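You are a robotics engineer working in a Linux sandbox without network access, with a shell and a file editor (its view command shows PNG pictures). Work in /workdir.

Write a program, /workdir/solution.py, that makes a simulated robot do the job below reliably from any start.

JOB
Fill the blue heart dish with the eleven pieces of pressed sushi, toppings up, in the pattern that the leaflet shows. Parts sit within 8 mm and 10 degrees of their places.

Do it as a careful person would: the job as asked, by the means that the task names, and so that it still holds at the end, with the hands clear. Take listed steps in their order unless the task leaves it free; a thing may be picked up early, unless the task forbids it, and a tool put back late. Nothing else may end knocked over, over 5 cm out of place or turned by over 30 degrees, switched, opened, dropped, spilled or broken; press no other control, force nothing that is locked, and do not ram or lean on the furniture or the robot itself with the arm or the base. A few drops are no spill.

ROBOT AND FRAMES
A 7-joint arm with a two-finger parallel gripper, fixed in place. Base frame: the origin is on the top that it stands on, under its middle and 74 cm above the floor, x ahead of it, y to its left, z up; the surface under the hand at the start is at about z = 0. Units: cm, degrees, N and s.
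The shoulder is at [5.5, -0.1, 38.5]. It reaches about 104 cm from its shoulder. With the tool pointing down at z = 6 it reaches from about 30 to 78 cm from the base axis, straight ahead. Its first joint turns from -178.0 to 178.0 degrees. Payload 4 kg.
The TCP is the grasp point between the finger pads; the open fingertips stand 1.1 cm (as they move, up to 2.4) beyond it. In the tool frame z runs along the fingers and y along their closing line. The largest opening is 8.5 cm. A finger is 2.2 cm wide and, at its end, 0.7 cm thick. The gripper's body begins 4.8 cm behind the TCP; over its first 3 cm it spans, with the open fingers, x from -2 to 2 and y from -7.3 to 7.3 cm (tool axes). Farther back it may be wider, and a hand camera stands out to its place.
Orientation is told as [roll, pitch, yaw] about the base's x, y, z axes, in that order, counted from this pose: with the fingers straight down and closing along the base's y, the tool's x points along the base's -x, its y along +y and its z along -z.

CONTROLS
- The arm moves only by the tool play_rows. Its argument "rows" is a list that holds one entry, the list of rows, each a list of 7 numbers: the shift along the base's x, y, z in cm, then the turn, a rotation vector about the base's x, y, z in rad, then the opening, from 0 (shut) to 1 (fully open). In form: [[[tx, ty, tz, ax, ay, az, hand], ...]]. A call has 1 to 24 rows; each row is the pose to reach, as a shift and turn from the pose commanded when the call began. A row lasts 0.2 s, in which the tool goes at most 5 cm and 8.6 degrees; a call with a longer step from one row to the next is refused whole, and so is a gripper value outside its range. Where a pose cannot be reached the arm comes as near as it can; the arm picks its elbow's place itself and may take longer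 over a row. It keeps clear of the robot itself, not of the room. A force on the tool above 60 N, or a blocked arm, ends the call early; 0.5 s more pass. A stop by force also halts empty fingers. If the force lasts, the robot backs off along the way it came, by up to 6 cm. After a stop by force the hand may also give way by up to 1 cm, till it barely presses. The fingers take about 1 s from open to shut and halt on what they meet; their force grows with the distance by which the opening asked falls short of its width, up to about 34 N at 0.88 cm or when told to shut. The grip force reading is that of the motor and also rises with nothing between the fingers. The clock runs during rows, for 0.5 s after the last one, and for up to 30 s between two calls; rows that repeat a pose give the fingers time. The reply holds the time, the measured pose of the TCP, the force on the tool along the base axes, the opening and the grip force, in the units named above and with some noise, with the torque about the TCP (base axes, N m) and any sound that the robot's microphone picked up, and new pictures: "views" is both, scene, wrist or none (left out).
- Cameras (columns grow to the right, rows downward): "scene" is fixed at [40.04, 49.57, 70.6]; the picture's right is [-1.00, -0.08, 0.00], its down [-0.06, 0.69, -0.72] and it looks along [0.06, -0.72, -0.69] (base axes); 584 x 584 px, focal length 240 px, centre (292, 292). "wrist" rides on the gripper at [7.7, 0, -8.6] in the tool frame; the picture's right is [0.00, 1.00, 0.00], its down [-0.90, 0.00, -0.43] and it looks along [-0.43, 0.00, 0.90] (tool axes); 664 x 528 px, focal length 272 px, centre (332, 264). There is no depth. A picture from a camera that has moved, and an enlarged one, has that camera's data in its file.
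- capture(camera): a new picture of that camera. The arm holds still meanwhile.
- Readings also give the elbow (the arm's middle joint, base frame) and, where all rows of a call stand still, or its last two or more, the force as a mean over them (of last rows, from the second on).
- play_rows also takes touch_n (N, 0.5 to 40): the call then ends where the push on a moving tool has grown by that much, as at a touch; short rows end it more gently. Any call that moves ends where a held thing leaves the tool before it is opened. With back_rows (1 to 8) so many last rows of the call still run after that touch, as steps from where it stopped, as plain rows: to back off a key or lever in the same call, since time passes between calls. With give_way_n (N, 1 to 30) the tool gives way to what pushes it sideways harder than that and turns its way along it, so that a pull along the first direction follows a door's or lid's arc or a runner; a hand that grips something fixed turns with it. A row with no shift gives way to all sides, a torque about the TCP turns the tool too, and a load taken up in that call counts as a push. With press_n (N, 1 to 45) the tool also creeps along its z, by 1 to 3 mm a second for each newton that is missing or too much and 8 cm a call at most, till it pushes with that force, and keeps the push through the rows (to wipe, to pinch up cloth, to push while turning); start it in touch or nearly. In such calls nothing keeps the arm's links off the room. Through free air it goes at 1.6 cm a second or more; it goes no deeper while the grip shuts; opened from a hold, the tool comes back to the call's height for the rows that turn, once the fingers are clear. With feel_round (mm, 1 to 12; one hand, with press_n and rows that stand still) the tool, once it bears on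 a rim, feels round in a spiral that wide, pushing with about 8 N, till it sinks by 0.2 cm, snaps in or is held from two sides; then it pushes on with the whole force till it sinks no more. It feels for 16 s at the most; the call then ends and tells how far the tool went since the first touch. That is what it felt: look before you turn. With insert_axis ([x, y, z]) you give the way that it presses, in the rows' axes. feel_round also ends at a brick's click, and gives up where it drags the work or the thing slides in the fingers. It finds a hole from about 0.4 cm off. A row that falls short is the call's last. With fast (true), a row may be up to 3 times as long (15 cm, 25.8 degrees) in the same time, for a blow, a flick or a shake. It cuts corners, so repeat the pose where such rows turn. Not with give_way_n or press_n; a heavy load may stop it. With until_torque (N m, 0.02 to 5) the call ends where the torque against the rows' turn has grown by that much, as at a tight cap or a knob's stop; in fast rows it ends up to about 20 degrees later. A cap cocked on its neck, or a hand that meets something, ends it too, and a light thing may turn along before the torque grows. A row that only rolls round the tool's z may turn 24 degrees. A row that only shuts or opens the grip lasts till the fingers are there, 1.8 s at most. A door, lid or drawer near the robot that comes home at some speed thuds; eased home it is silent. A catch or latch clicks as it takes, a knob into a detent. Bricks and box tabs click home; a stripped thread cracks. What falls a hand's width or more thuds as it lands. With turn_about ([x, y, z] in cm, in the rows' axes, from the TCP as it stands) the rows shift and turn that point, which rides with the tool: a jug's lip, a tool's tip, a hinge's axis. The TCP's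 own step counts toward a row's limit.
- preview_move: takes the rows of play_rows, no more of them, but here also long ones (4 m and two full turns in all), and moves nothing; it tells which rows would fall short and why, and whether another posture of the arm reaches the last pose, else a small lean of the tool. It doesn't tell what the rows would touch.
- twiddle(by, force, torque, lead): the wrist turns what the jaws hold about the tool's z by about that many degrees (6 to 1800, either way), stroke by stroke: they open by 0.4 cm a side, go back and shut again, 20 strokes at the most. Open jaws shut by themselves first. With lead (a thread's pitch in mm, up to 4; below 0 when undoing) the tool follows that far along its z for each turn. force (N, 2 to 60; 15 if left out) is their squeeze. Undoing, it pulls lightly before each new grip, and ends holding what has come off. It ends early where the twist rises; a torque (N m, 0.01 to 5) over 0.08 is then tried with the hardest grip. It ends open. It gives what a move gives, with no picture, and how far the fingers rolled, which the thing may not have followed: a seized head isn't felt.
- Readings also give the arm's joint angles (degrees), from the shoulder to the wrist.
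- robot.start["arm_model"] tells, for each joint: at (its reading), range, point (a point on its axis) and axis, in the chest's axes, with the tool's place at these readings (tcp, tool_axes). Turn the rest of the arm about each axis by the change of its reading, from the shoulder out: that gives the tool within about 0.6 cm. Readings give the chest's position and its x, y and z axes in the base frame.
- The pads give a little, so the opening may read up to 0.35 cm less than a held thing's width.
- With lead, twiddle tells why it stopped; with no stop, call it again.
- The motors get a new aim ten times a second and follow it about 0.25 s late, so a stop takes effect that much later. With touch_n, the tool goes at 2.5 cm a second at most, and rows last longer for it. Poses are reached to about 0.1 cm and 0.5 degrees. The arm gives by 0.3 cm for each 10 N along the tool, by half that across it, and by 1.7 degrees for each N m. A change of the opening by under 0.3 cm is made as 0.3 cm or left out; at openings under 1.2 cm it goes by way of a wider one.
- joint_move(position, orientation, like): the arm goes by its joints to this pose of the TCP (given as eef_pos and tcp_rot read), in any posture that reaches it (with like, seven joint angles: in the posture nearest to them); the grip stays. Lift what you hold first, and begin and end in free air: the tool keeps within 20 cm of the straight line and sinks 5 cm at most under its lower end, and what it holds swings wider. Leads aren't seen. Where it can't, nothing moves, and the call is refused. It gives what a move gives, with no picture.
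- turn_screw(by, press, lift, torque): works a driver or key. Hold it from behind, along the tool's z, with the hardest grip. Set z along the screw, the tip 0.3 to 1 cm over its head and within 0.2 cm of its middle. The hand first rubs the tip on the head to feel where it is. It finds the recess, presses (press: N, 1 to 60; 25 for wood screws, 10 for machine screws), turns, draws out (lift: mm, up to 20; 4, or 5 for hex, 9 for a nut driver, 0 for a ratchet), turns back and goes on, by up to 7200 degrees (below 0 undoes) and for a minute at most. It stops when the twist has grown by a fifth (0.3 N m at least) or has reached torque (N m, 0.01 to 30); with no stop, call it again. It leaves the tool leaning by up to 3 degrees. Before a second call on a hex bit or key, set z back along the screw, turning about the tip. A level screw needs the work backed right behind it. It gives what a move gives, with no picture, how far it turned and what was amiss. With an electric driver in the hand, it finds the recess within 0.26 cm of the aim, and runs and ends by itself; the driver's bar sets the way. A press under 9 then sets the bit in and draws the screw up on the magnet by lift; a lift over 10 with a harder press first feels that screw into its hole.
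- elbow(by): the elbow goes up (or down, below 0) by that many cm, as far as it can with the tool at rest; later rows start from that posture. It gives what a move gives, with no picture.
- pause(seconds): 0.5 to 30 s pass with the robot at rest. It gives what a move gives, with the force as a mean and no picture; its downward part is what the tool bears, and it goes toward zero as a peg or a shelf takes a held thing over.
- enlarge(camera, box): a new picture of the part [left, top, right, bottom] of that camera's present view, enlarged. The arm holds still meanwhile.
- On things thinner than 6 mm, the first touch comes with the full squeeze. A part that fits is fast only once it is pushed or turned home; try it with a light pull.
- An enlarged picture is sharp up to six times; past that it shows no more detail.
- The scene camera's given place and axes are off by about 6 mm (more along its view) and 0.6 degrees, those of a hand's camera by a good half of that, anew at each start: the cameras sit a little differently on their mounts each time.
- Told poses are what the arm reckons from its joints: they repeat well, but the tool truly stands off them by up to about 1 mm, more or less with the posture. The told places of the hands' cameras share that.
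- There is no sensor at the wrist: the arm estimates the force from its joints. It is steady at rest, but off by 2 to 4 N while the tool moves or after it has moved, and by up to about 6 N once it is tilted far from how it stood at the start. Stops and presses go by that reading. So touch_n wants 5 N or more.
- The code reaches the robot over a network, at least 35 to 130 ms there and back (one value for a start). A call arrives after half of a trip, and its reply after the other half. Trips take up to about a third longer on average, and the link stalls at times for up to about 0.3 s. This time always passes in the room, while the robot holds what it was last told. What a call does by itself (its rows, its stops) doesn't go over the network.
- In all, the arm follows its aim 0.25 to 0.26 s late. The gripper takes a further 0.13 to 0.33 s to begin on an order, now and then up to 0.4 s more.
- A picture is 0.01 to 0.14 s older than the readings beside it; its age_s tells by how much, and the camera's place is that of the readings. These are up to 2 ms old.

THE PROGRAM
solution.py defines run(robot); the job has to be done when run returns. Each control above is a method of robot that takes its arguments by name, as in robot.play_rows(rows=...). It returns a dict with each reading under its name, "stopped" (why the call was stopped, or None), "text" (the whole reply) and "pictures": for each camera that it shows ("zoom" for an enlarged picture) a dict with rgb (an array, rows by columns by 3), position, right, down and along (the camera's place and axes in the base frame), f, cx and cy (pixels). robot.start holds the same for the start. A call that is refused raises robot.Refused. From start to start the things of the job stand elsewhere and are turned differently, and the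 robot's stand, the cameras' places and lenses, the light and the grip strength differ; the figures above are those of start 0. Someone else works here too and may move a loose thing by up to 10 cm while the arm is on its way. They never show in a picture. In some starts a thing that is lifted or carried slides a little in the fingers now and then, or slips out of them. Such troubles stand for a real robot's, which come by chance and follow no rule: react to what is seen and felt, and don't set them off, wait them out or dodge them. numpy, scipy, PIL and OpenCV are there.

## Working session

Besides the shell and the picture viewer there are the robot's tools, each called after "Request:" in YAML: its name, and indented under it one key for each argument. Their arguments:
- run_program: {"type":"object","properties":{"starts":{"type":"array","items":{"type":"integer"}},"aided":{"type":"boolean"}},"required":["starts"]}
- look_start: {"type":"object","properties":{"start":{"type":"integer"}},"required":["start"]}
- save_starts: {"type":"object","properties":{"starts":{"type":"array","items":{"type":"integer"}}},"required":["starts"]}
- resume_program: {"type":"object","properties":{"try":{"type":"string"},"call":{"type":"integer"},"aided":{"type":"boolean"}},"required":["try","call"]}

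Start 0 reads:
t: 0.0
eef_pos: [14.3, -43.62, 32.16]
tcp_rot: [0.1, 0.1, 0.1]
wrist_force: [0.0, 0.0, 0.0]
torque: [0.0, 0.0, 0.0]
finger_gap: 8.51
grasp_force: 0.1
joint angles: [-76.8, 22.9, 3.7, 93.9, -1.5, 63.4, -99.0]
elbow: [9.18, -16.09, 77.19]
chest position: [-0.02, -0.02, 38.49]
chest axes: [[1.0, 0.0, 0.0], [0.0, 1.0, 0.0], [0.0, 0.0, 1.0]]
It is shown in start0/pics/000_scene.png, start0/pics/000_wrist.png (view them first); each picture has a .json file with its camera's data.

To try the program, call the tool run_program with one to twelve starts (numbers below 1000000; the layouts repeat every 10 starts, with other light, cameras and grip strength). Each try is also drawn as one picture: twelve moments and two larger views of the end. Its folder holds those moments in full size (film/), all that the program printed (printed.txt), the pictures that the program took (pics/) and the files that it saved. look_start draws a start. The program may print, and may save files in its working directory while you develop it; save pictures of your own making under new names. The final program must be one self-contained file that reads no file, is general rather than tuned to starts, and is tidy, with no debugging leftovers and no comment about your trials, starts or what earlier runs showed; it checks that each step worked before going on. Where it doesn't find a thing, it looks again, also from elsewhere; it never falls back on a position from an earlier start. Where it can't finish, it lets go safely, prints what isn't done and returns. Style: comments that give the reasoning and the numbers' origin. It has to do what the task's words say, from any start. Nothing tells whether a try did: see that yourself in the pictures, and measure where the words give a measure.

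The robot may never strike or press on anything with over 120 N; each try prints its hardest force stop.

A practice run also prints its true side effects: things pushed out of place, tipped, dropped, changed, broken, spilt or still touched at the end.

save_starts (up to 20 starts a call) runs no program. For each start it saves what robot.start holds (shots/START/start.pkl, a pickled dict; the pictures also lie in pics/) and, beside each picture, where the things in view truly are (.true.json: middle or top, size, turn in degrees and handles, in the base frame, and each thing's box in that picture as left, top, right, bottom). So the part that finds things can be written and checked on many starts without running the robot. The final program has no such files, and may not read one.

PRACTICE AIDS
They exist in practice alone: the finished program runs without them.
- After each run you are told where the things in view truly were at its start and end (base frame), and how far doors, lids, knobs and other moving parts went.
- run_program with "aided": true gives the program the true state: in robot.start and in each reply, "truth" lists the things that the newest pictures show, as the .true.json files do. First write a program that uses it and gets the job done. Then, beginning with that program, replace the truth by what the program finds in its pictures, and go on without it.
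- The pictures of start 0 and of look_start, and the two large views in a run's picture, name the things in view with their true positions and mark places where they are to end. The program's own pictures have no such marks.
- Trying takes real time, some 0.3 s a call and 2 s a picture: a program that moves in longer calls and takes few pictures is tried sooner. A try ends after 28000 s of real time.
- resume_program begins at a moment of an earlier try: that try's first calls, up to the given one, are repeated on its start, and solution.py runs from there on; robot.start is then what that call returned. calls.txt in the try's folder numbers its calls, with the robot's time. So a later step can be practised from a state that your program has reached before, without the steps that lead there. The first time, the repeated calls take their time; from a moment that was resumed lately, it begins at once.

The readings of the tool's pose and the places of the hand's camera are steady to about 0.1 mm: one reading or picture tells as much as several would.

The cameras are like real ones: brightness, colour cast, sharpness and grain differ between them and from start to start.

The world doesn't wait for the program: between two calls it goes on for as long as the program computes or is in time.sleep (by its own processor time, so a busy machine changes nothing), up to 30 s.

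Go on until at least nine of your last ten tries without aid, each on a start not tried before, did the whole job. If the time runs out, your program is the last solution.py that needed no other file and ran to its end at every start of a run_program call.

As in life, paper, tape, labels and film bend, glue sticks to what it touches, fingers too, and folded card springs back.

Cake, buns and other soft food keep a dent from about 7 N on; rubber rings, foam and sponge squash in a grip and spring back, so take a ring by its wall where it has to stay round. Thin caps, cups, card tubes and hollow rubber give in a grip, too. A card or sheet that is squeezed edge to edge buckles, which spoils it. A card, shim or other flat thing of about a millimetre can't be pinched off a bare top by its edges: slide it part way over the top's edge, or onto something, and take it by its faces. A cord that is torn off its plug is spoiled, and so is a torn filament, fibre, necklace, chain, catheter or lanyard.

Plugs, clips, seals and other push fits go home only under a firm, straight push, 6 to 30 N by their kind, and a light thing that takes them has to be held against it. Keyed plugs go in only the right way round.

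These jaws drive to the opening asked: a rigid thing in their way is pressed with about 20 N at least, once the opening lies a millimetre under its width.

```bash
cd /workdir; ls -laR . | head -50; cat start0/pics/*.json; nproc; python3 -V
```

```text
.:
total 16
drwxr-xr-x  4 agent agent 4096 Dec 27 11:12 .
drwxr-xr-x 22 root  root  4096 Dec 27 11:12 ..
drwxr-xr-x  2 agent agent 4096 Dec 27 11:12 pics
drwxr-xr-x  3 agent agent 4096 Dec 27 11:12 start0

./pics:
total 8
drwxr-xr-x 2 agent agent 4096 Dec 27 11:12 .
drwxr-xr-x 4 agent agent 4096 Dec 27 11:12 ..

./start0:
total 12
drwxr-xr-x 3 agent agent 4096 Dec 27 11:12 .
drwxr-xr-x 4 agent agent 4096 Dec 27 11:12 ..
drwxr-xr-x 2 agent agent 4096 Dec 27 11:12 pics

./start0/pics:
total 980
drwxr-xr-x 2 agent agent   4096 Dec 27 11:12 .
drwxr-xr-x 3 agent agent   4096 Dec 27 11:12 ..
-rw-r--r-- 1 agent agent    194 Jan  1  1970 000_scene.json
-rw-r--r-- 1 agent agent 535440 Jan  1  1970 000_scene.png
-rw-r--r-- 1 agent agent    190 Jan  1  1970 000_wrist.json
-rw-r--r-- 1 agent agent 450439 Jan  1  1970 000_wrist.png
{"position": [40.04, 49.57, 70.6], "right": [-0.9964, -0.0849, 0.0], "down": [-0.0586, 0.6877, -0.7236], "along": [0.0614, -0.721, -0.6902], "f": 240.3, "cx": 292.0, "cy": 292.0, "age_s": 0.112}{"position": [6.7, -43.71, 40.79], "right": [-0.0007, 1.0, 0.0029], "down": [0.9032, -0.0006, 0.4293], "along": [0.4293, 0.003, -0.9031], "f": 272.4, "cx": 332.0, "cy": 264.0, "age_s": 0.04}2
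Python 3.13.15
```

View /workdir/start0/pics/000_scene.png

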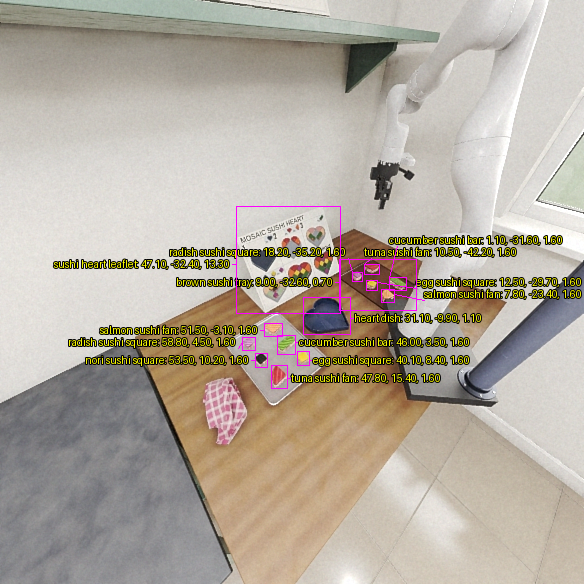

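View /workdir/start0/pics/000_wrist.png

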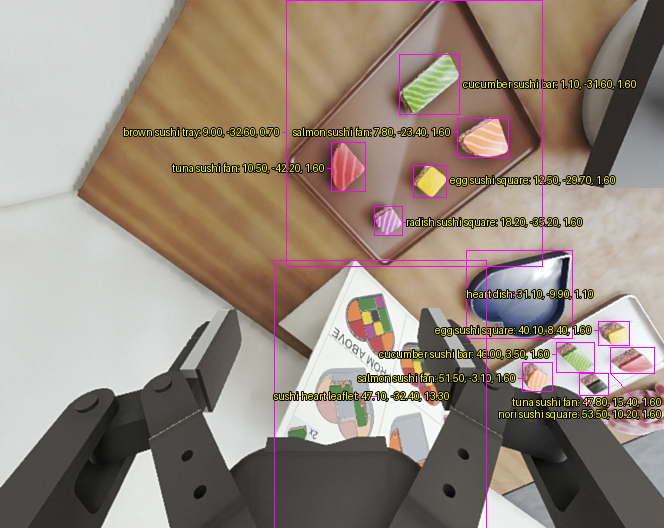

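Request:
save_starts:
  starts: [0,1,2,3,4,5,6,7,8,9,10,11,12,13,14,15,16,17,18,19]

```text
shots/0: start.pkl, pics/000_scene.true.json, pics/000_wrist.true.json
shots/1: start.pkl, pics/000_scene.true.json, pics/000_wrist.true.json
shots/2: start.pkl, pics/000_scene.true.json, pics/000_wrist.true.json
shots/3: start.pkl, pics/000_scene.true.json, pics/000_wrist.true.json
shots/4: start.pkl, pics/000_scene.true.json, pics/000_wrist.true.json
shots/5: start.pkl, pics/000_scene.true.json, pics/000_wrist.true.json
shots/6: start.pkl, pics/000_scene.true.json, pics/000_wrist.true.json
shots/7: start.pkl, pics/000_scene.true.json, pics/000_wrist.true.json
shots/8: start.pkl, pics/000_scene.true.json, pics/000_wrist.true.json
shots/9: start.pkl, pics/000_scene.true.json, pics/000_wrist.true.json
shots/10: start.pkl, pics/000_scene.true.json, pics/000_wrist.true.json
shots/11: start.pkl, pics/000_scene.true.json, pics/000_wrist.true.json
shots/12: start.pkl, pics/000_scene.true.json, pics/000_wrist.true.json
shots/13: start.pkl, pics/000_scene.true.json, pics/000_wrist.true.json
shots/14: start.pkl, pics/000_scene.true.json, pics/000_wrist.true.json
shots/15: start.pkl, pics/000_scene.true.json, pics/000_wrist.true.json
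shots/16: start.pkl, pics/000_scene.true.json, pics/000_wrist.true.json
shots/17: start.pkl, pics/000_scene.true.json, pics/000_wrist.true.json
shots/18: start.pkl, pics/000_scene.true.json, pics/000_wrist.true.json
shots/19: start.pkl, pics/000_scene.true.json, pics/000_wrist.true.json
```

```bash
cd /workdir; ls -R shots/0; cat shots/0/pics/000_scene.true.json; echo; python3 -c "
import pickle
d=pickle.load(open('shots/0/start.pkl','rb'))
for k,v in d.items():
    if k=='pictures':
        for c,p in v.items(): print(c,{a:(b if a!='rgb' else b.shape) for a,b in p.items()})
    else: print(k,v)
"
```

```text
shots/0:
pics
start.pkl

shots/0/pics:
000_scene.json
000_scene.png
000_scene.true.json
000_wrist.json
000_wrist.png
000_wrist.true.json
{"time_s": 0.0, "things": [{"name": "heart dish", "centre": [31.1, -9.9, 1.1], "size": [18.0, 16.8, 2.1], "yaw": -120.0, "tilt": 0, "foot_top_z": [0.0, 2.1], "box": [303, 297, 350, 334]}, {"name": "salmon sushi fan", "centre": [51.5, -3.1, 1.6], "size": [4.7, 4.7, 2.3], "yaw": -125.0, "tilt": 0, "foot_top_z": [0.4, 2.7], "box": [264, 323, 282, 336]}, {"name": "salmon sushi fan", "centre": [7.8, -23.4, 1.6], "size": [4.7, 4.7, 2.3], "yaw": -58.0, "tilt": 0, "foot_top_z": [0.4, 2.7], "box": [381, 289, 394, 302]}, {"name": "tuna sushi fan", "centre": [10.5, -42.2, 1.6], "size": [4.7, 4.7, 2.3], "yaw": -138.0, "tilt": 0, "foot_top_z": [0.4, 2.7], "box": [364, 264, 379, 274]}, {"name": "tuna sushi fan", "centre": [47.8, 15.4, 1.6], "size": [4.7, 4.7, 2.3], "yaw": -40.0, "tilt": 0, "foot_top_z": [0.4, 2.7], "box": [271, 365, 287, 388]}, {"name": "cucumber sushi bar", "centre": [46.0, 3.5, 1.6], "size": [6.4, 3.1, 2.3], "yaw": -131.0, "tilt": 0, "foot_top_z": [0.4, 2.7], "box": [277, 335, 295, 354]}, {"name": "cucumber sushi bar", "centre":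 [1.1, -31.6, 1.6], "size": [6.4, 3.1, 2.3], "yaw": -52.0, "tilt": 0, "foot_top_z": [0.4, 2.7], "box": [389, 277, 406, 290]}, {"name": "radish sushi square", "centre": [58.8, 4.5, 1.6], "size": [3.1, 3.1, 2.3], "yaw": -127.0, "tilt": 0, "foot_top_z": [0.4, 2.7], "box": [242, 337, 255, 350]}, {"name": "radish sushi square", "centre": [18.2, -35.2, 1.6], "size": [3.1, 3.1, 2.3], "yaw": -144.0, "tilt": 0, "foot_top_z": [0.4, 2.7], "box": [352, 272, 362, 281]}, {"name": "egg sushi square", "centre": [40.1, 8.4, 1.6], "size": [3.1, 3.1, 2.3], "yaw": -145.0, "tilt": 0, "foot_top_z": [0.4, 2.7], "box": [297, 351, 309, 365]}, {"name": "egg sushi square", "centre": [12.5, -29.7, 1.6], "size": [3.1, 3.1, 2.3], "yaw": -126.0, "tilt": 0, "foot_top_z": [0.4, 2.7], "box": [366, 280, 377, 290]}, {"name": "nori sushi square", "centre": [53.5, 10.2, 1.6], "size": [3.1, 3.1, 2.3], "yaw": -132.0, "tilt": 0, "foot_top_z": [0.4, 2.7], "box": [255, 353, 267, 367]}, {"name": "brown sushi tray", "centre": [9.0, -32.6, 0.7], "size": [23.0, 28.0, 1.3], "yaw": -138.0, "tilt": 0, "foot_top_z": [0.0, 1.3], "box": [339, 259, 416, 310]}, {"name": "sushi heart leaflet", "centre": [47.1, -32.4, 13.3], "size": [42.0, 19.3, 26.5], "yaw": -136.0, "tilt": 0, "foot_top_z": [0.0, 26.5], "box": [236, 206, 340, 313]}]}
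stopped None
text t: 0.0
eef_pos: [14.3, -43.62, 32.16]
tcp_rot: [0.1, 0.1, 0.1]
wrist_force: [0.0, 0.0, 0.0]
torque: [0.0, 0.0, 0.0]
finger_gap: 8.51
grasp_force: 0.1
joint angles: [-76.8, 22.9, 3.7, 93.9, -1.5, 63.4, -99.0]
elbow: [9.18, -16.09, 77.19]
chest position: [-0.02, -0.02, 38.49]
chest axes: [[1.0, 0.0, 0.0], [0.0, 1.0, 0.0], [0.0, 0.0, 1.0]]
t 0.0
eef_pos [14.3, -43.62, 32.16]
tcp_rot [0.1, 0.1, 0.1]
wrist_force [0.0, 0.0, 0.0]
torque [0.0, 0.0, 0.0]
finger_gap 8.51
grasp_force 0.1
joint angles [-76.8, 22.9, 3.7, 93.9, -1.5, 63.4, -99.0]
elbow [9.18, -16.09, 77.19]
chest position [-0.02, -0.02, 38.49]
chest axes [[1.0, 0.0, 0.0], [0.0, 1.0, 0.0], [0.0, 0.0, 1.0]]
scene {'position': array([40.04, 49.57, 70.6 ]), 'right': array([-0.9964, -0.0849,  0.    ]), 'down': array([-0.0586,  0.6877, -0.7236]), 'along': array([ 0.0614, -0.721 , -0.6902]), 'f': 240.3, 'cx': 292.0, 'cy': 292.0, 'age_s': 0.112, 'rgb': (584, 584, 3)}
wrist {'position': array([  6.7 , -43.71,  40.79]), 'right': array([-7.0e-04,  1.0e+00,  2.9e-03]), 'down': array([ 9.032e-01, -6.000e-04,  4.293e-01]), 'along': array([ 0.4293,  0.003 , -0.9031]), 'f': 272.4, 'cx': 332.0, 'cy': 264.0, 'age_s': 0.04, 'rgb': (528, 664, 3)}
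arm_model {'at': [-76.76, 22.85, 3.69, 93.88, -1.54, 63.44, -99.04], 'range': [[-175.0, 175.0], [-126.0, 126.0], [-175.0, 175.0], [2.0, 145.0], [-175.0, 175.0], [-117.0, 117.0], [-175.0, 175.0]], 'point': [[6.0, 0.0, -12.83], [5.48, -0.12, 0.0], [6.73, -8.22, 19.39], [9.23, -16.07, 38.76], [12.81, -34.35, 29.39], [14.33, -43.69, 24.63], [14.32, -43.65, 7.88]], 'axis': [[0.0, 0.0, 1.0], [0.9734, 0.229, 0.0], [-0.0889, 0.3781, -0.9215], [0.985, 0.1709, -0.025], [-0.1417, 0.8822, 0.449], [0.9873, 0.159, -0.0009], [0.0013, -0.002, 1.0]], 'slides': [False, False, False, False, False, False, False], 'tcp': [14.3, -43.63, -6.32], 'tool_axes': [[-1.0, -0.0018, 0.0013], [-0.0018, 1.0, 0.002], [-0.0013, 0.002, -1.0]]}
```

```bash
cd /workdir; python3 -c "
import pickle, numpy as np, cv2
ims=[];ws=[]
for s in range(10):
    d=pickle.load(open(f'shots/{s}/start.pkl','rb'))
    p=d['pictures']['scene']
    print(s,d['eef_pos'],d['tcp_rot'],p['position'],p['f'],p['rgb'].shape,d['pictures']['wrist']['f'],d['pictures']['wrist']['rgb'].shape)
    ims.append(cv2.resize(p['rgb'],(584,584)));ws.append(cv2.resize(d['pictures']['wrist']['rgb'],(664,528)))
cv2.imwrite('m0.png',np.vstack([np.hstack(ims[0:3]),np.hstack(ims[3:6])])[...,::-1])
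cv2.imwrite('m1.png',np.vstack([np.hstack(ims[6:8]),np.hstack(ims[8:10])])[...,::-1])
"
```

```text
0 [14.3, -43.62, 32.16] [0.1, 0.1, 0.1] [40.04 49.57 70.6 ] 240.3 (584, 584, 3) 272.4 (528, 664, 3)
1 [32.13, -41.6, 29.15] [0.0, 0.0, 0.0] [40.14 49.53 54.68] 226.6 (584, 584, 3) 272.4 (528, 664, 3)
2 [40.27, -29.97, 25.76] [0.0, -0.1, 0.2] [40.03 49.53 54.66] 263.9 (584, 584, 3) 272.4 (528, 664, 3)
3 [43.98, -33.44, 24.87] [0.0, 0.0, 0.0] [22.18 64.55 70.68] 273.2 (584, 584, 3) 272.4 (528, 664, 3)
4 [46.01, 0.89, 34.29] [0.0, -0.1, -0.1] [39.89 64.69 70.52] 222.9 (584, 584, 3) 272.4 (528, 664, 3)
5 [52.92, -12.44, 32.81] [0.0, 0.0, 0.0] [39.91 49.57 54.62] 250.3 (584, 584, 3) 272.4 (528, 664, 3)
6 [39.28, -32.31, 29.78] [-0.1, -0.1, -0.1] [39.93 64.6  70.58] 272.2 (584, 584, 3) 272.4 (528, 664, 3)
7 [29.53, -36.51, 26.69] [0.0, 0.0, -0.2] [40.15 49.68 70.54] 221.5 (584, 584, 3) 272.4 (528, 664, 3)
8 [51.78, 16.51, 27.01] [0.0, 0.0, 0.0] [22.14 64.73 70.51] 281.3 (584, 584, 3) 272.4 (528, 664, 3)
9 [38.75, -28.15, 24.52] [0.0, 0.0, 0.0] [39.96 64.53 70.66] 301.4 (584, 584, 3) 272.4 (528, 664, 3)
```

View /workdir/m0.png

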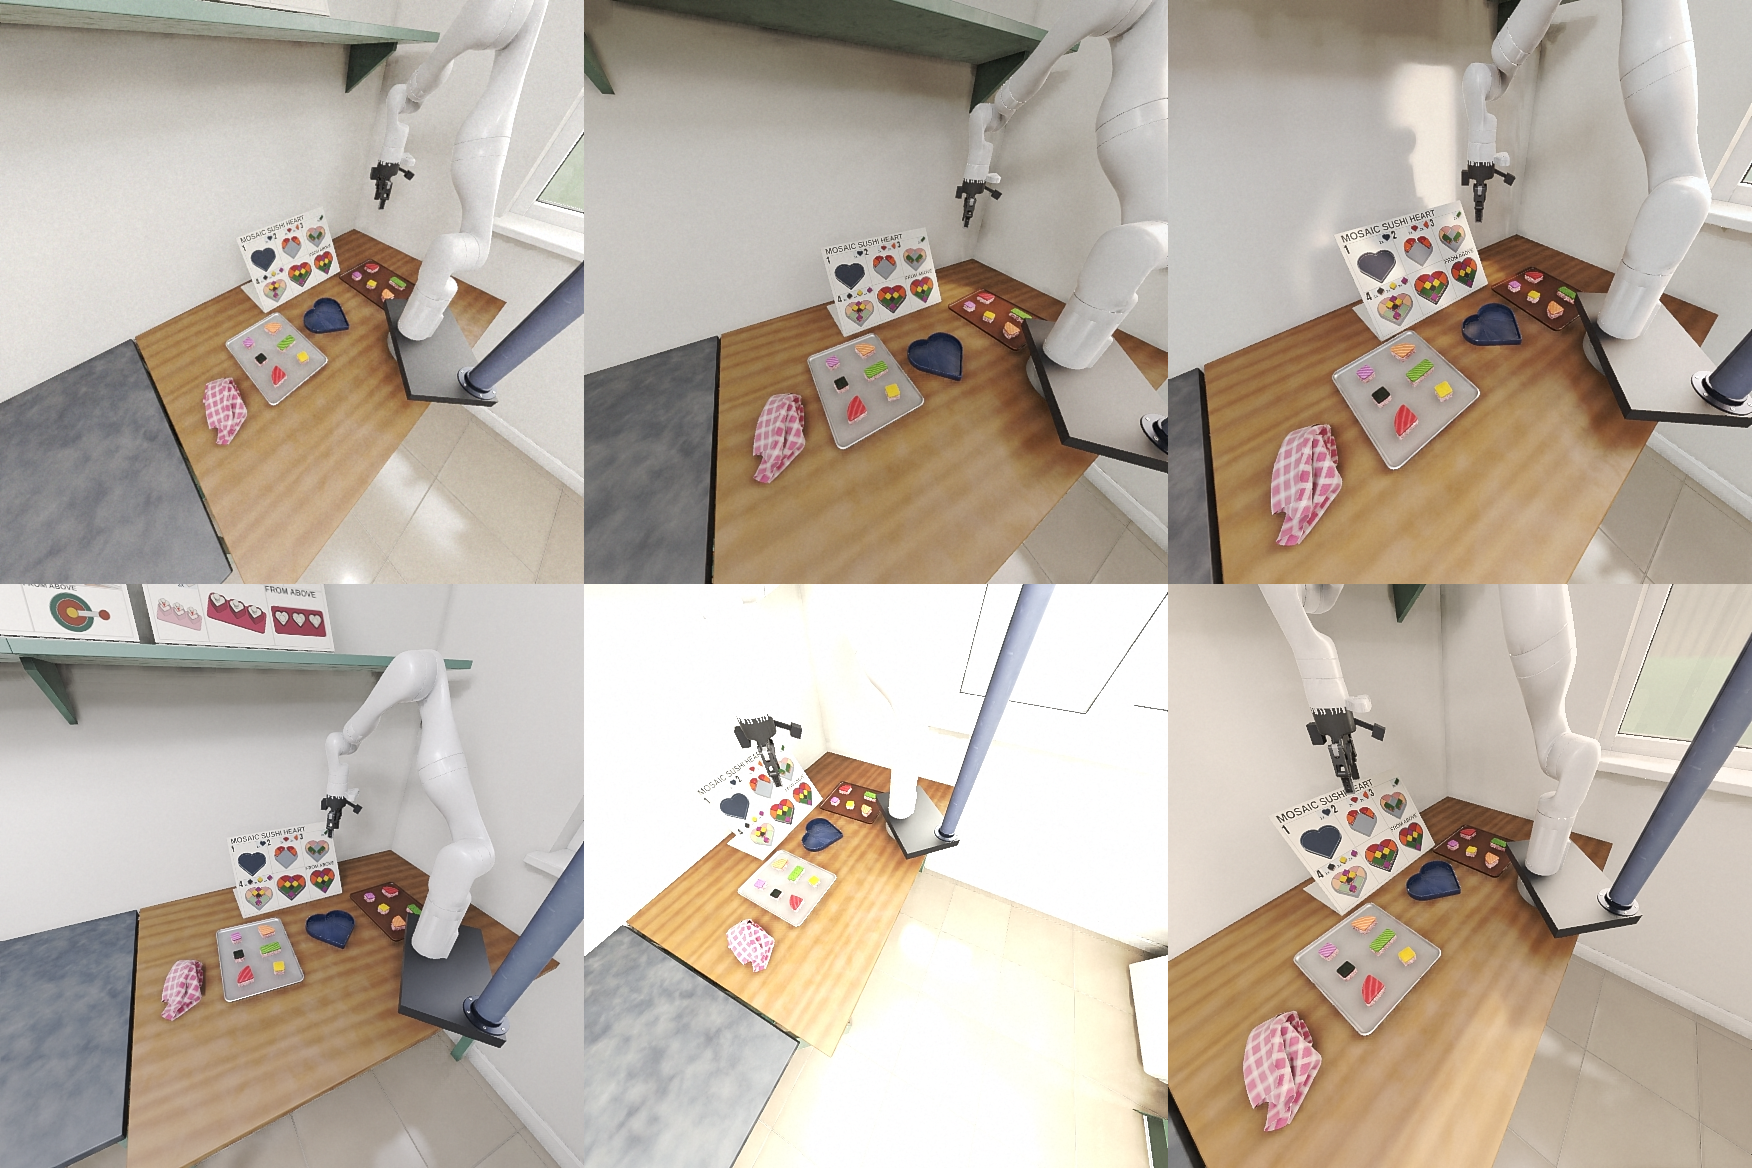

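View /workdir/m1.png

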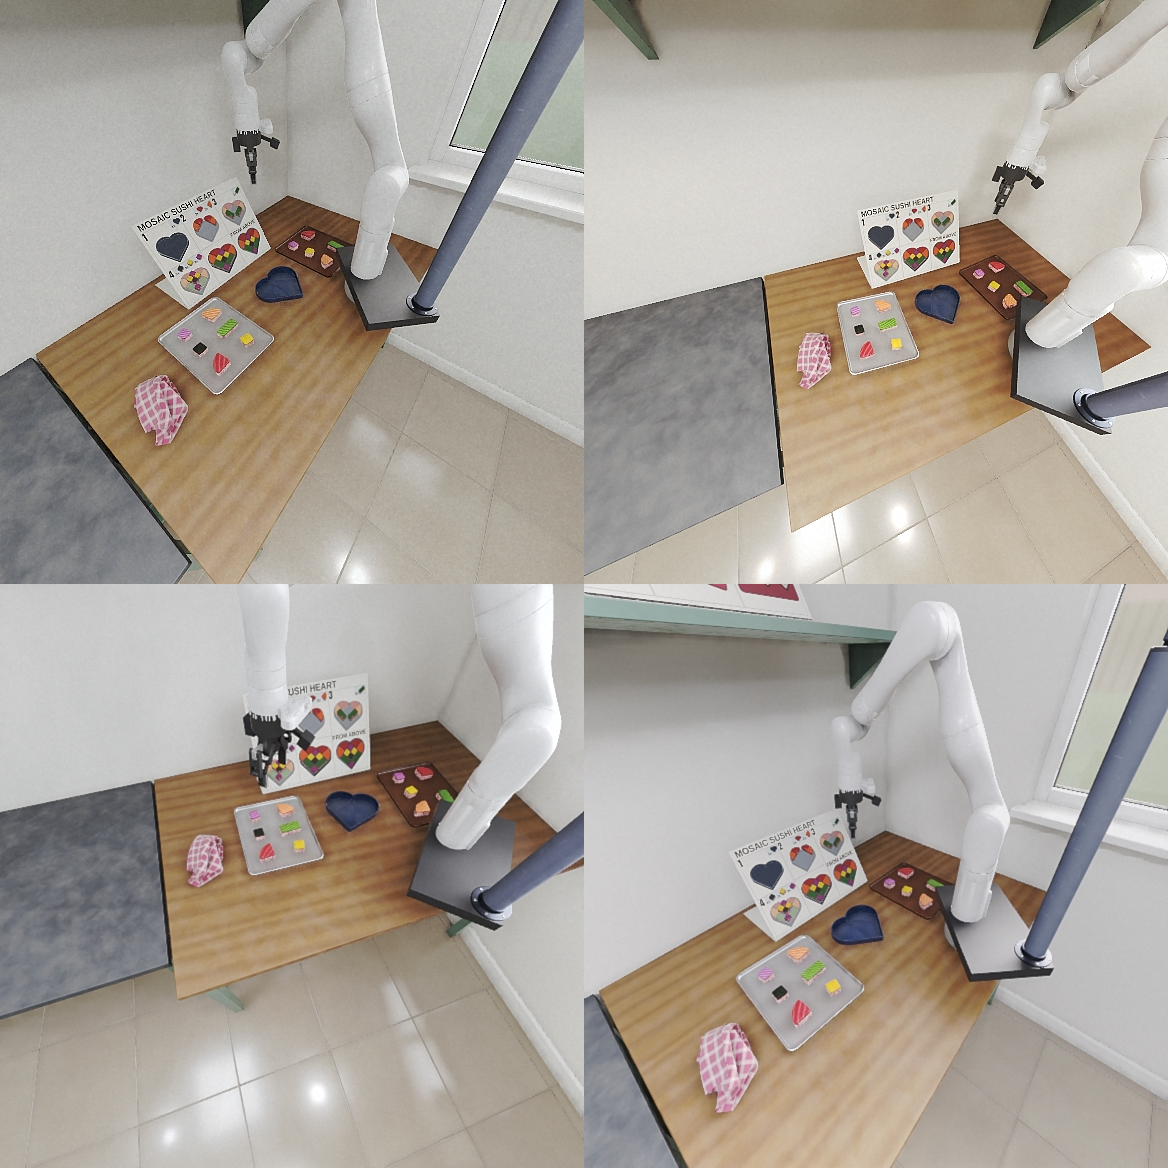

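```bash
cd /workdir; python3 -c "
import json
for s in range(20):
    d={}
    for c in ['scene','wrist']:
        for t in json.load(open(f'shots/{s}/pics/000_{c}.true.json'))['things']:
            d[(t['name'],tuple(t['centre']))]=t
    print('---',s,len(d))
    for k,t in d.items():
        if s<3 or not any(w in t['name'] for w in ['fan','bar','square']): print('  ',t['name'],t['centre'],t['size'],t['yaw'])
"
```

```text
--- 0 14
   heart dish [31.1, -9.9, 1.1] [18.0, 16.8, 2.1] -120.0
   salmon sushi fan [51.5, -3.1, 1.6] [4.7, 4.7, 2.3] -125.0
   salmon sushi fan [7.8, -23.4, 1.6] [4.7, 4.7, 2.3] -58.0
   tuna sushi fan [10.5, -42.2, 1.6] [4.7, 4.7, 2.3] -138.0
   tuna sushi fan [47.8, 15.4, 1.6] [4.7, 4.7, 2.3] -40.0
   cucumber sushi bar [46.0, 3.5, 1.6] [6.4, 3.1, 2.3] -131.0
   cucumber sushi bar [1.1, -31.6, 1.6] [6.4, 3.1, 2.3] -52.0
   radish sushi square [58.8, 4.5, 1.6] [3.1, 3.1, 2.3] -127.0
   radish sushi square [18.2, -35.2, 1.6] [3.1, 3.1, 2.3] -144.0
   egg sushi square [40.1, 8.4, 1.6] [3.1, 3.1, 2.3] -145.0
   egg sushi square [12.5, -29.7, 1.6] [3.1, 3.1, 2.3] -126.0
   nori sushi square [53.5, 10.2, 1.6] [3.1, 3.1, 2.3] -132.0
   brown sushi tray [9.0, -32.6, 0.7] [23.0, 28.0, 1.3] -138.0
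   sushi heart leaflet [47.1, -32.4, 13.3] [42.0, 19.3, 26.5] -136.0
--- 1 14
   heart dish [34.6, 1.5, 1.1] [18.0, 16.8, 2.1] -138.0
   salmon sushi fan [57.3, 5.2, 1.6] [4.7, 4.7, 2.3] -126.0
   salmon sushi fan [13.6, -16.1, 1.6] [4.7, 4.7, 2.3] -49.0
   tuna sushi fan [19.0, -34.3, 1.6] [4.7, 4.7, 2.3] -129.0
   tuna sushi fan [53.8, 23.8, 1.6] [4.7, 4.7, 2.3] -41.0
   cucumber sushi bar [51.9, 11.9, 1.6] [6.4, 3.1, 2.3] -132.0
   cucumber sushi bar [8.1, -25.2, 1.6] [6.4, 3.1, 2.3] -43.0
   radish sushi square [64.6, 12.7, 1.6] [3.1, 3.1, 2.3] -128.0
   radish sushi square [25.6, -26.3, 1.6] [3.1, 3.1, 2.3] -135.0
   egg sushi square [46.0, 16.9, 1.6] [3.1, 3.1, 2.3] -146.0
   egg sushi square [19.2, -21.7, 1.6] [3.1, 3.1, 2.3] -117.0
   nori sushi square [59.4, 18.5, 1.6] [3.1, 3.1, 2.3] -133.0
   brown sushi tray [16.1, -25.0, 0.7] [23.0, 28.0, 1.3] -129.0
   sushi heart leaflet [57.8, -20.7, 13.3] [42.0, 19.3, 26.5] -135.0
--- 2 14
   heart dish [33.8, -6.7, 1.1] [18.0, 16.8, 2.1] -128.0
   salmon sushi fan [58.1, 4.0, 1.6] [4.7, 4.7, 2.3] -123.0
   salmon sushi fan [16.6, -15.1, 1.6] [4.7, 4.7, 2.3] -57.0
   tuna sushi fan [19.4, -34.0, 1.6] [4.7, 4.7, 2.3] -137.0
   tuna sushi fan [53.7, 22.4, 1.6] [4.7, 4.7, 2.3] -38.0
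   cucumber sushi bar [52.4, 10.4, 1.6] [6.4, 3.1, 2.3] -129.0
   cucumber sushi bar [9.9, -23.4, 1.6] [6.4, 3.1, 2.3] -51.0
   radish sushi square [65.1, 11.9, 1.6] [3.1, 3.1, 2.3] -125.0
   radish sushi square [27.0, -26.9, 1.6] [3.1, 3.1, 2.3] -143.0
   egg sushi square [46.3, 15.1, 1.6] [3.1, 3.1, 2.3] -143.0
   egg sushi square [21.3, -21.5, 1.6] [3.1, 3.1, 2.3] -125.0
   nori sushi square [59.5, 17.4, 1.6] [3.1, 3.1, 2.3] -130.0
   sushi heart leaflet [57.6, -21.4, 13.3] [42.0, 19.3, 26.5] -134.0
   brown sushi tray [17.8, -24.3, 0.7] [23.0, 28.0, 1.3] -137.0
--- 3 14
   heart dish [34.4, -5.0, 1.1] [18.0, 16.8, 2.1] -141.0
   sushi heart leaflet [58.6, -20.4, 13.3] [42.0, 19.3, 26.5] -136.0
   brown sushi tray [16.1, -25.2, 0.7] [23.0, 28.0, 1.3] -134.0
--- 4 14
   heart dish [37.5, -6.1, 1.1] [18.0, 16.8, 2.1] -112.0
   sushi heart leaflet [55.1, -22.5, 13.3] [42.0, 19.3, 26.5] -135.0
   steel sushi tray [54.8, 14.1, 0.7] [23.0, 28.0, 1.3] -137.0
--- 5 14
   heart dish [35.1, -8.5, 1.1] [18.0, 16.8, 2.1] -131.0
   sushi heart leaflet [55.1, -22.5, 13.3] [42.0, 19.3, 26.5] -135.0
   steel sushi tray [54.8, 13.9, 0.7] [23.0, 28.0, 1.3] -138.0
--- 6 14
   heart dish [32.7, -5.2, 1.1] [18.0, 16.8, 2.1] -131.0
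   sushi heart leaflet [56.7, -21.2, 13.3] [42.0, 19.3, 26.5] -136.0
   brown sushi tray [16.3, -25.2, 0.7] [23.0, 28.0, 1.3] -136.0
--- 7 14
   heart dish [35.9, -4.5, 1.1] [18.0, 16.8, 2.1] -135.0
   brown sushi tray [15.7, -25.5, 0.7] [23.0, 28.0, 1.3] -128.0
   sushi heart leaflet [55.5, -23.1, 13.3] [42.0, 19.3, 26.5] -134.0
--- 8 15
   heart dish [35.8, -5.2, 1.1] [18.0, 16.8, 2.1] -163.0
   steel sushi tray [54.1, 13.7, 0.7] [23.0, 28.0, 1.3] -137.0Traceback (most recent call last):
  File "<string>", line 10, in <module>
    if s<3 or not any(w in t['name'] for w in ['fan','bar','square']): print('  ',t['name'],t['centre'],t['size'],t['yaw'])
                                                                                                        ~^^^^^^^^
KeyError: 'size'
```

```bash
cd /workdir; python3 -c "
import json
for s in range(8,20):
    d={}
    for c in ['scene','wrist']:
        for t in json.load(open(f'shots/{s}/pics/000_{c}.true.json'))['things']:
            d[(t['name'],tuple(t.get('centre',[])))]=t
    print('---',s,len(d))
    for k,t in d.items():
        if not any(w in t['name'] for w in ['fan','bar','square']): print('  ',t if 'size' not in t else (t['name'],t['centre'],t['size'],t['yaw']))
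"
cat > solution.py <<'E'
import numpy as np
def run(robot):
    for t in robot.start['truth'] if isinstance(robot.start['truth'],list) else [robot.start['truth']]: print(t)
    tr=robot.start['truth']
    r=robot.enlarge(camera='scene',box=[236,206,342,313])
    print(r['text'])
    print({k:(v if k!='rgb' else v.shape) for k,v in r['pictures']['zoom'].items()})
    r=robot.enlarge(camera='scene',box=[280,235,340,295])
    r=robot.enlarge(camera='wrist',box=[320,275,420,375])
    print({k:(v if k!='rgb' else v.shape) for k,v in r['pictures']['zoom'].items()})
    r=robot.enlarge(camera='wrist',box=[320,40,520,240])
    r=robot.enlarge(camera='scene',box=[296,288,356,348])
E
```

```text
--- 8 15
   ('heart dish', [35.8, -5.2, 1.1], [18.0, 16.8, 2.1], -163.0)
   ('steel sushi tray', [54.1, 13.7, 0.7], [23.0, 28.0, 1.3], -137.0)
   {'name': 'napkin', 'centre': [68.4, 31.4, 2.3], 'corners': [[61.7, 33.7, 0.1], [68.7, 24.0, 1.3], [76.0, 26.1, 0.2], [67.5, 41.5, 1.1]], 'top_z': 6.3, 'own_corners': [[67.9, 29.7, 0.1], [76.0, 26.1, 0.2], [65.6, 36.9, 5.3], [64.8, 41.1, 0.1]], 'lies_open': 0.15, 'box': [379, 267, 498, 348]}
   ('sushi heart leaflet', [59.0, -21.7, 13.3], [42.0, 19.3, 26.5], -135.0)
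--- 9 14
   ('heart dish', [37.2, -5.1, 1.1], [18.0, 16.8, 2.1], -130.0)
   ('sushi heart leaflet', [55.6, -23.5, 13.3], [42.0, 19.3, 26.5], -136.0)
   ('brown sushi tray', [16.2, -24.6, 0.7], [23.0, 28.0, 1.3], -136.0)
--- 10 14
   ('heart dish', [31.1, -9.9, 1.1], [18.0, 16.8, 2.1], -120.0)
   ('brown sushi tray', [9.0, -32.6, 0.7], [23.0, 28.0, 1.3], -138.0)
   ('sushi heart leaflet', [47.1, -32.4, 13.3], [42.0, 19.3, 26.5], -136.0)
--- 11 13
   ('heart dish', [34.6, 1.5, 1.1], [18.0, 16.8, 2.1], -138.0)
   ('brown sushi tray', [16.1, -25.0, 0.7], [23.0, 28.0, 1.3], -129.0)
--- 12 15
   ('heart dish', [33.8, -6.7, 1.1], [18.0, 16.8, 2.1], -128.0)
   ('sushi heart leaflet', [57.6, -21.4, 13.3], [42.0, 19.3, 26.5], -134.0)
   ('steel sushi tray', [55.7, 13.5, 0.7], [23.0, 28.0, 1.3], -133.0)
   ('brown sushi tray', [17.8, -24.3, 0.7], [23.0, 28.0, 1.3], -137.0)
--- 13 13
   ('heart dish', [34.4, -5.0, 1.1], [18.0, 16.8, 2.1], -141.0)
   ('brown sushi tray', [16.1, -25.2, 0.7], [23.0, 28.0, 1.3], -134.0)
--- 14 13
   ('heart dish', [37.5, -6.1, 1.1], [18.0, 16.8, 2.1], -112.0)
   ('steel sushi tray', [54.8, 14.1, 0.7], [23.0, 28.0, 1.3], -137.0)
--- 15 13
   ('heart dish', [35.1, -8.5, 1.1], [18.0, 16.8, 2.1], -131.0)
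   ('sushi heart leaflet', [55.1, -22.5, 13.3], [42.0, 19.3, 26.5], -135.0)
--- 16 14
   ('heart dish', [32.7, -5.1, 1.1], [18.0, 16.8, 2.1], -131.0)
   ('sushi heart leaflet', [56.7, -21.2, 13.3], [42.0, 19.3, 26.5], -136.0)
   ('brown sushi tray', [16.3, -25.2, 0.7], [23.0, 28.0, 1.3], -136.0)
--- 17 14
   ('heart dish', [35.9, -4.5, 1.1], [18.0, 16.8, 2.1], -135.0)
   ('brown sushi tray', [15.7, -25.5, 0.7], [23.0, 28.0, 1.3], -128.0)
   ('sushi heart leaflet', [55.5, -23.1, 13.3], [42.0, 19.3, 26.5], -134.0)
--- 18 14
   ('heart dish', [35.8, -5.2, 1.1], [18.0, 16.8, 2.1], -163.0)
   ('brown sushi tray', [17.0, -25.5, 0.7], [23.0, 28.0, 1.3], -137.0)
   ('sushi heart leaflet', [59.0, -21.7, 13.3], [42.0, 19.3, 26.5], -135.0)
--- 19 13
   ('heart dish', [37.2, -5.1, 1.1], [18.0, 16.8, 2.1], -130.0)
   ('sushi heart leaflet', [55.6, -23.5, 13.3], [42.0, 19.3, 26.5], -136.0)
```

Request:
run_program:
  starts: [0]
  aided: true

```text
start 0: the program ran to its end; ended at 1 s after 5 calls; force stops 0; side effects: none; picture: runs/002_start0/film.png
truly, at the start (base frame, cm): heart dish middle [31.1, -9.9, 1.1], turned -120.0 degrees; salmon sushi fan middle [51.5, -3.1, 1.6], turned -125.0 degrees; salmon sushi fan middle [7.8, -23.4, 1.6], turned -58.0 degrees; tuna sushi fan middle [10.5, -42.2, 1.6], turned -138.0 degrees; tuna sushi fan middle [47.8, 15.4, 1.6], turned -40.0 degrees; cucumber sushi bar middle [46.0, 3.5, 1.6], turned -131.0 degrees; cucumber sushi bar middle [1.1, -31.6, 1.6], turned -52.0 degrees; radish sushi square middle [58.8, 4.5, 1.6], turned -127.0 degrees; radish sushi square middle [18.2, -35.2, 1.6], turned -144.0 degrees; egg sushi square middle [40.1, 8.4, 1.6], turned -145.0 degrees; egg sushi square middle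 [12.5, -29.7, 1.6], turned -126.0 degrees; nori sushi square middle [53.5, 10.2, 1.6], turned -132.0 degrees; brown sushi tray middle [9.0, -32.6, 0.7], turned -138.0 degrees; sushi heart leaflet middle [47.1, -32.4, 13.3], turned -136.0 degrees
truly, at the end (base frame, cm): heart dish middle [31.1, -9.9, 1.1], turned -120.0 degrees; salmon sushi fan middle [51.5, -3.1, 1.6], turned -125.0 degrees; salmon sushi fan middle [7.8, -23.4, 1.6], turned -58.0 degrees; tuna sushi fan middle [10.5, -42.2, 1.6], turned -138.0 degrees; tuna sushi fan middle [47.8, 15.4, 1.6], turned -40.0 degrees; cucumber sushi bar middle [46.0, 3.5, 1.6], turned -131.0 degrees; cucumber sushi bar middle [1.1, -31.6, 1.6], turned -52.0 degrees; radish sushi square middle [58.8, 4.5, 1.6], turned -127.0 degrees; radish sushi square middle [18.2, -35.2, 1.6], turned -144.0 degrees; egg sushi square middle [40.1, 8.4, 1.6], turned -145.0 degrees; egg sushi square middle [12.5, -29.7, 1.6], turned -126.0 degrees; nori sushi square middle [53.5, 10.2, 1.6], turned -132.0 degrees; brown sushi tray middle [9.0, -32.6, 0.7], turned -138.0 degrees; sushi heart leaflet middle [47.1, -32.4, 13.3], turned -136.0 degrees
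{'name': 'heart dish', 'centre': [31.1, -9.9, 1.1], 'size': [18.0, 16.8, 2.1], 'yaw': -120.0, 'tilt': 0, 'foot_top_z': [0.0, 2.1]}
{'name': 'salmon sushi fan', 'centre': [51.5, -3.1, 1.6], 'size': [4.7, 4.7, 2.3], 'yaw': -125.0, 'tilt': 0, 'foot_top_z': [0.4, 2.7]}
{'name': 'salmon sushi fan', 'centre': [7.8, -23.4, 1.6], 'size': [4.7, 4.7, 2.3], 'yaw': -58.0, 'tilt': 0, 'foot_top_z': [0.4, 2.7]}
{'name': 'tuna sushi fan', 'centre': [10.5, -42.2, 1.6], 'size': [4.7, 4.7, 2.3], 'yaw': -138.0, 'tilt': 0, 'foot_top_z': [0.4, 2.7]}
{'name': 'tuna sushi fan', 'centre': [47.8, 15.4, 1.6], 'size': [4.7, 4.7, 2.3], 'yaw': -40.0, 'tilt': 0, 'foot_top_z': [0.4, 2.7]}
{'name': 'cucumber sushi bar', 'centre': [46.0, 3.5, 1.6], 'size': [6.4, 3.1, 2.3], 'yaw': -131.0, 'tilt': 0, 'foot_top_z': [0.4, 2.7]}
{'name': 'cucumber sushi bar', 'centre': [1.1, -31.6, 1.6], 'size': [6.4, 3.1, 2.3], 'yaw': -52.0, 'tilt': 0, 'foot_top_z': [0.4, 2.7]}
{'name': 'radish sushi square', 'centre': [58.8, 4.5, 1.6], 'size': [3.1, 3.1, 2.3], 'yaw': -127.0, 'tilt': 0, 'foot_top_z': [0.4, 2.7]}
{'name': 'radish sushi square', 'centre': [18.2, -35.2, 1.6], 'size': [3.1, 3.1, 2.3], 'yaw': -144.0, 'tilt': 0, 'foot_top_z': [0.4, 2.7]}
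{'name': 'egg sushi square', 'centre': [40.1, 8.4, 1.6], 'size': [3.1, 3.1, 2.3], 'yaw': -145.0, 'tilt': 0, 'foot_top_z': [0.4, 2.7]}
{'name': 'egg sushi square', 'centre': [12.5, -29.7, 1.6], 'size': [3.1, 3.1, 2.3], 'yaw': -126.0, 'tilt': 0, 'foot_top_z': [0.4, 2.7]}
{'name': 'nori sushi square', 'centre': [53.5, 10.2, 1.6], 'size': [3.1, 3.1, 2.3], 'yaw': -132.0, 'tilt': 0, 'foot_top_z': [0.4, 2.7]}
{'name': 'brown sushi tray', 'centre': [9.0, -32.6, 0.7], 'size': [23.0, 28.0, 1.3], 'yaw': -138.0, 'tilt': 0, 'foot_top_z': [0.0, 1.3]}
{'name': 'sushi heart leaflet', 'centre': [47.1, -32.4, 13.3], 'size': [42.0, 19.3, 26.5], 'yaw': -136.0, 'tilt': 0, 'foot_top_z': [0.0, 26.5]}
5.46 times; it has an f, cx and cy of its own
{'position': array([40.04, 49.57, 70.6 ]), 'right': array([-0.9964, -0.0849,  0.    ]), 'down': array([-0.0586,  0.6877, -0.7236]), 'along': array([ 0.0614, -0.721 , -0.6902]), 'f': 1311.5, 'cx': 308.4, 'cy': 469.4, 'age_s': 0.073, 'rgb': (584, 584, 3)}
{'position': array([  6.71, -43.71,  40.8 ]), 'right': array([-8.0e-04,  1.0e+00,  2.8e-03]), 'down': array([ 9.032e-01, -5.000e-04,  4.294e-01]), 'along': array([ 0.4294,  0.0029, -0.9031]), 'f': 1438.2, 'cx': 131.4, 'cy': -58.1, 'age_s': 0.042, 'rgb': (528, 664, 3)}
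```

```bash
cd /workdir; ls -R runs/002_start0; cat runs/002_start0/calls.txt
```

```text
runs/002_start0:
calls.txt
film
film.png
pics
printed.txt
solution.py

runs/002_start0/film:
00_0s.png
01_0s.png
02_0s.png
03_0s.png
04_0s.png
05_0s.png
06_1s.png
07_1s.png
08_1s.png
09_1s.png
10_1s.png
11_1s.png

runs/002_start0/pics:
000_scene.json
000_scene.png
000_wrist.json
000_wrist.png
001_zoom.json
001_zoom.png
002_zoom.json
002_zoom.png
003_zoom.json
003_zoom.png
004_zoom.json
004_zoom.png
005_zoom.json
005_zoom.png
1 0.2 s enlarge
2 0.3 s enlarge
3 0.4 s enlarge
4 0.5 s enlarge
5 0.7 s enlarge
```

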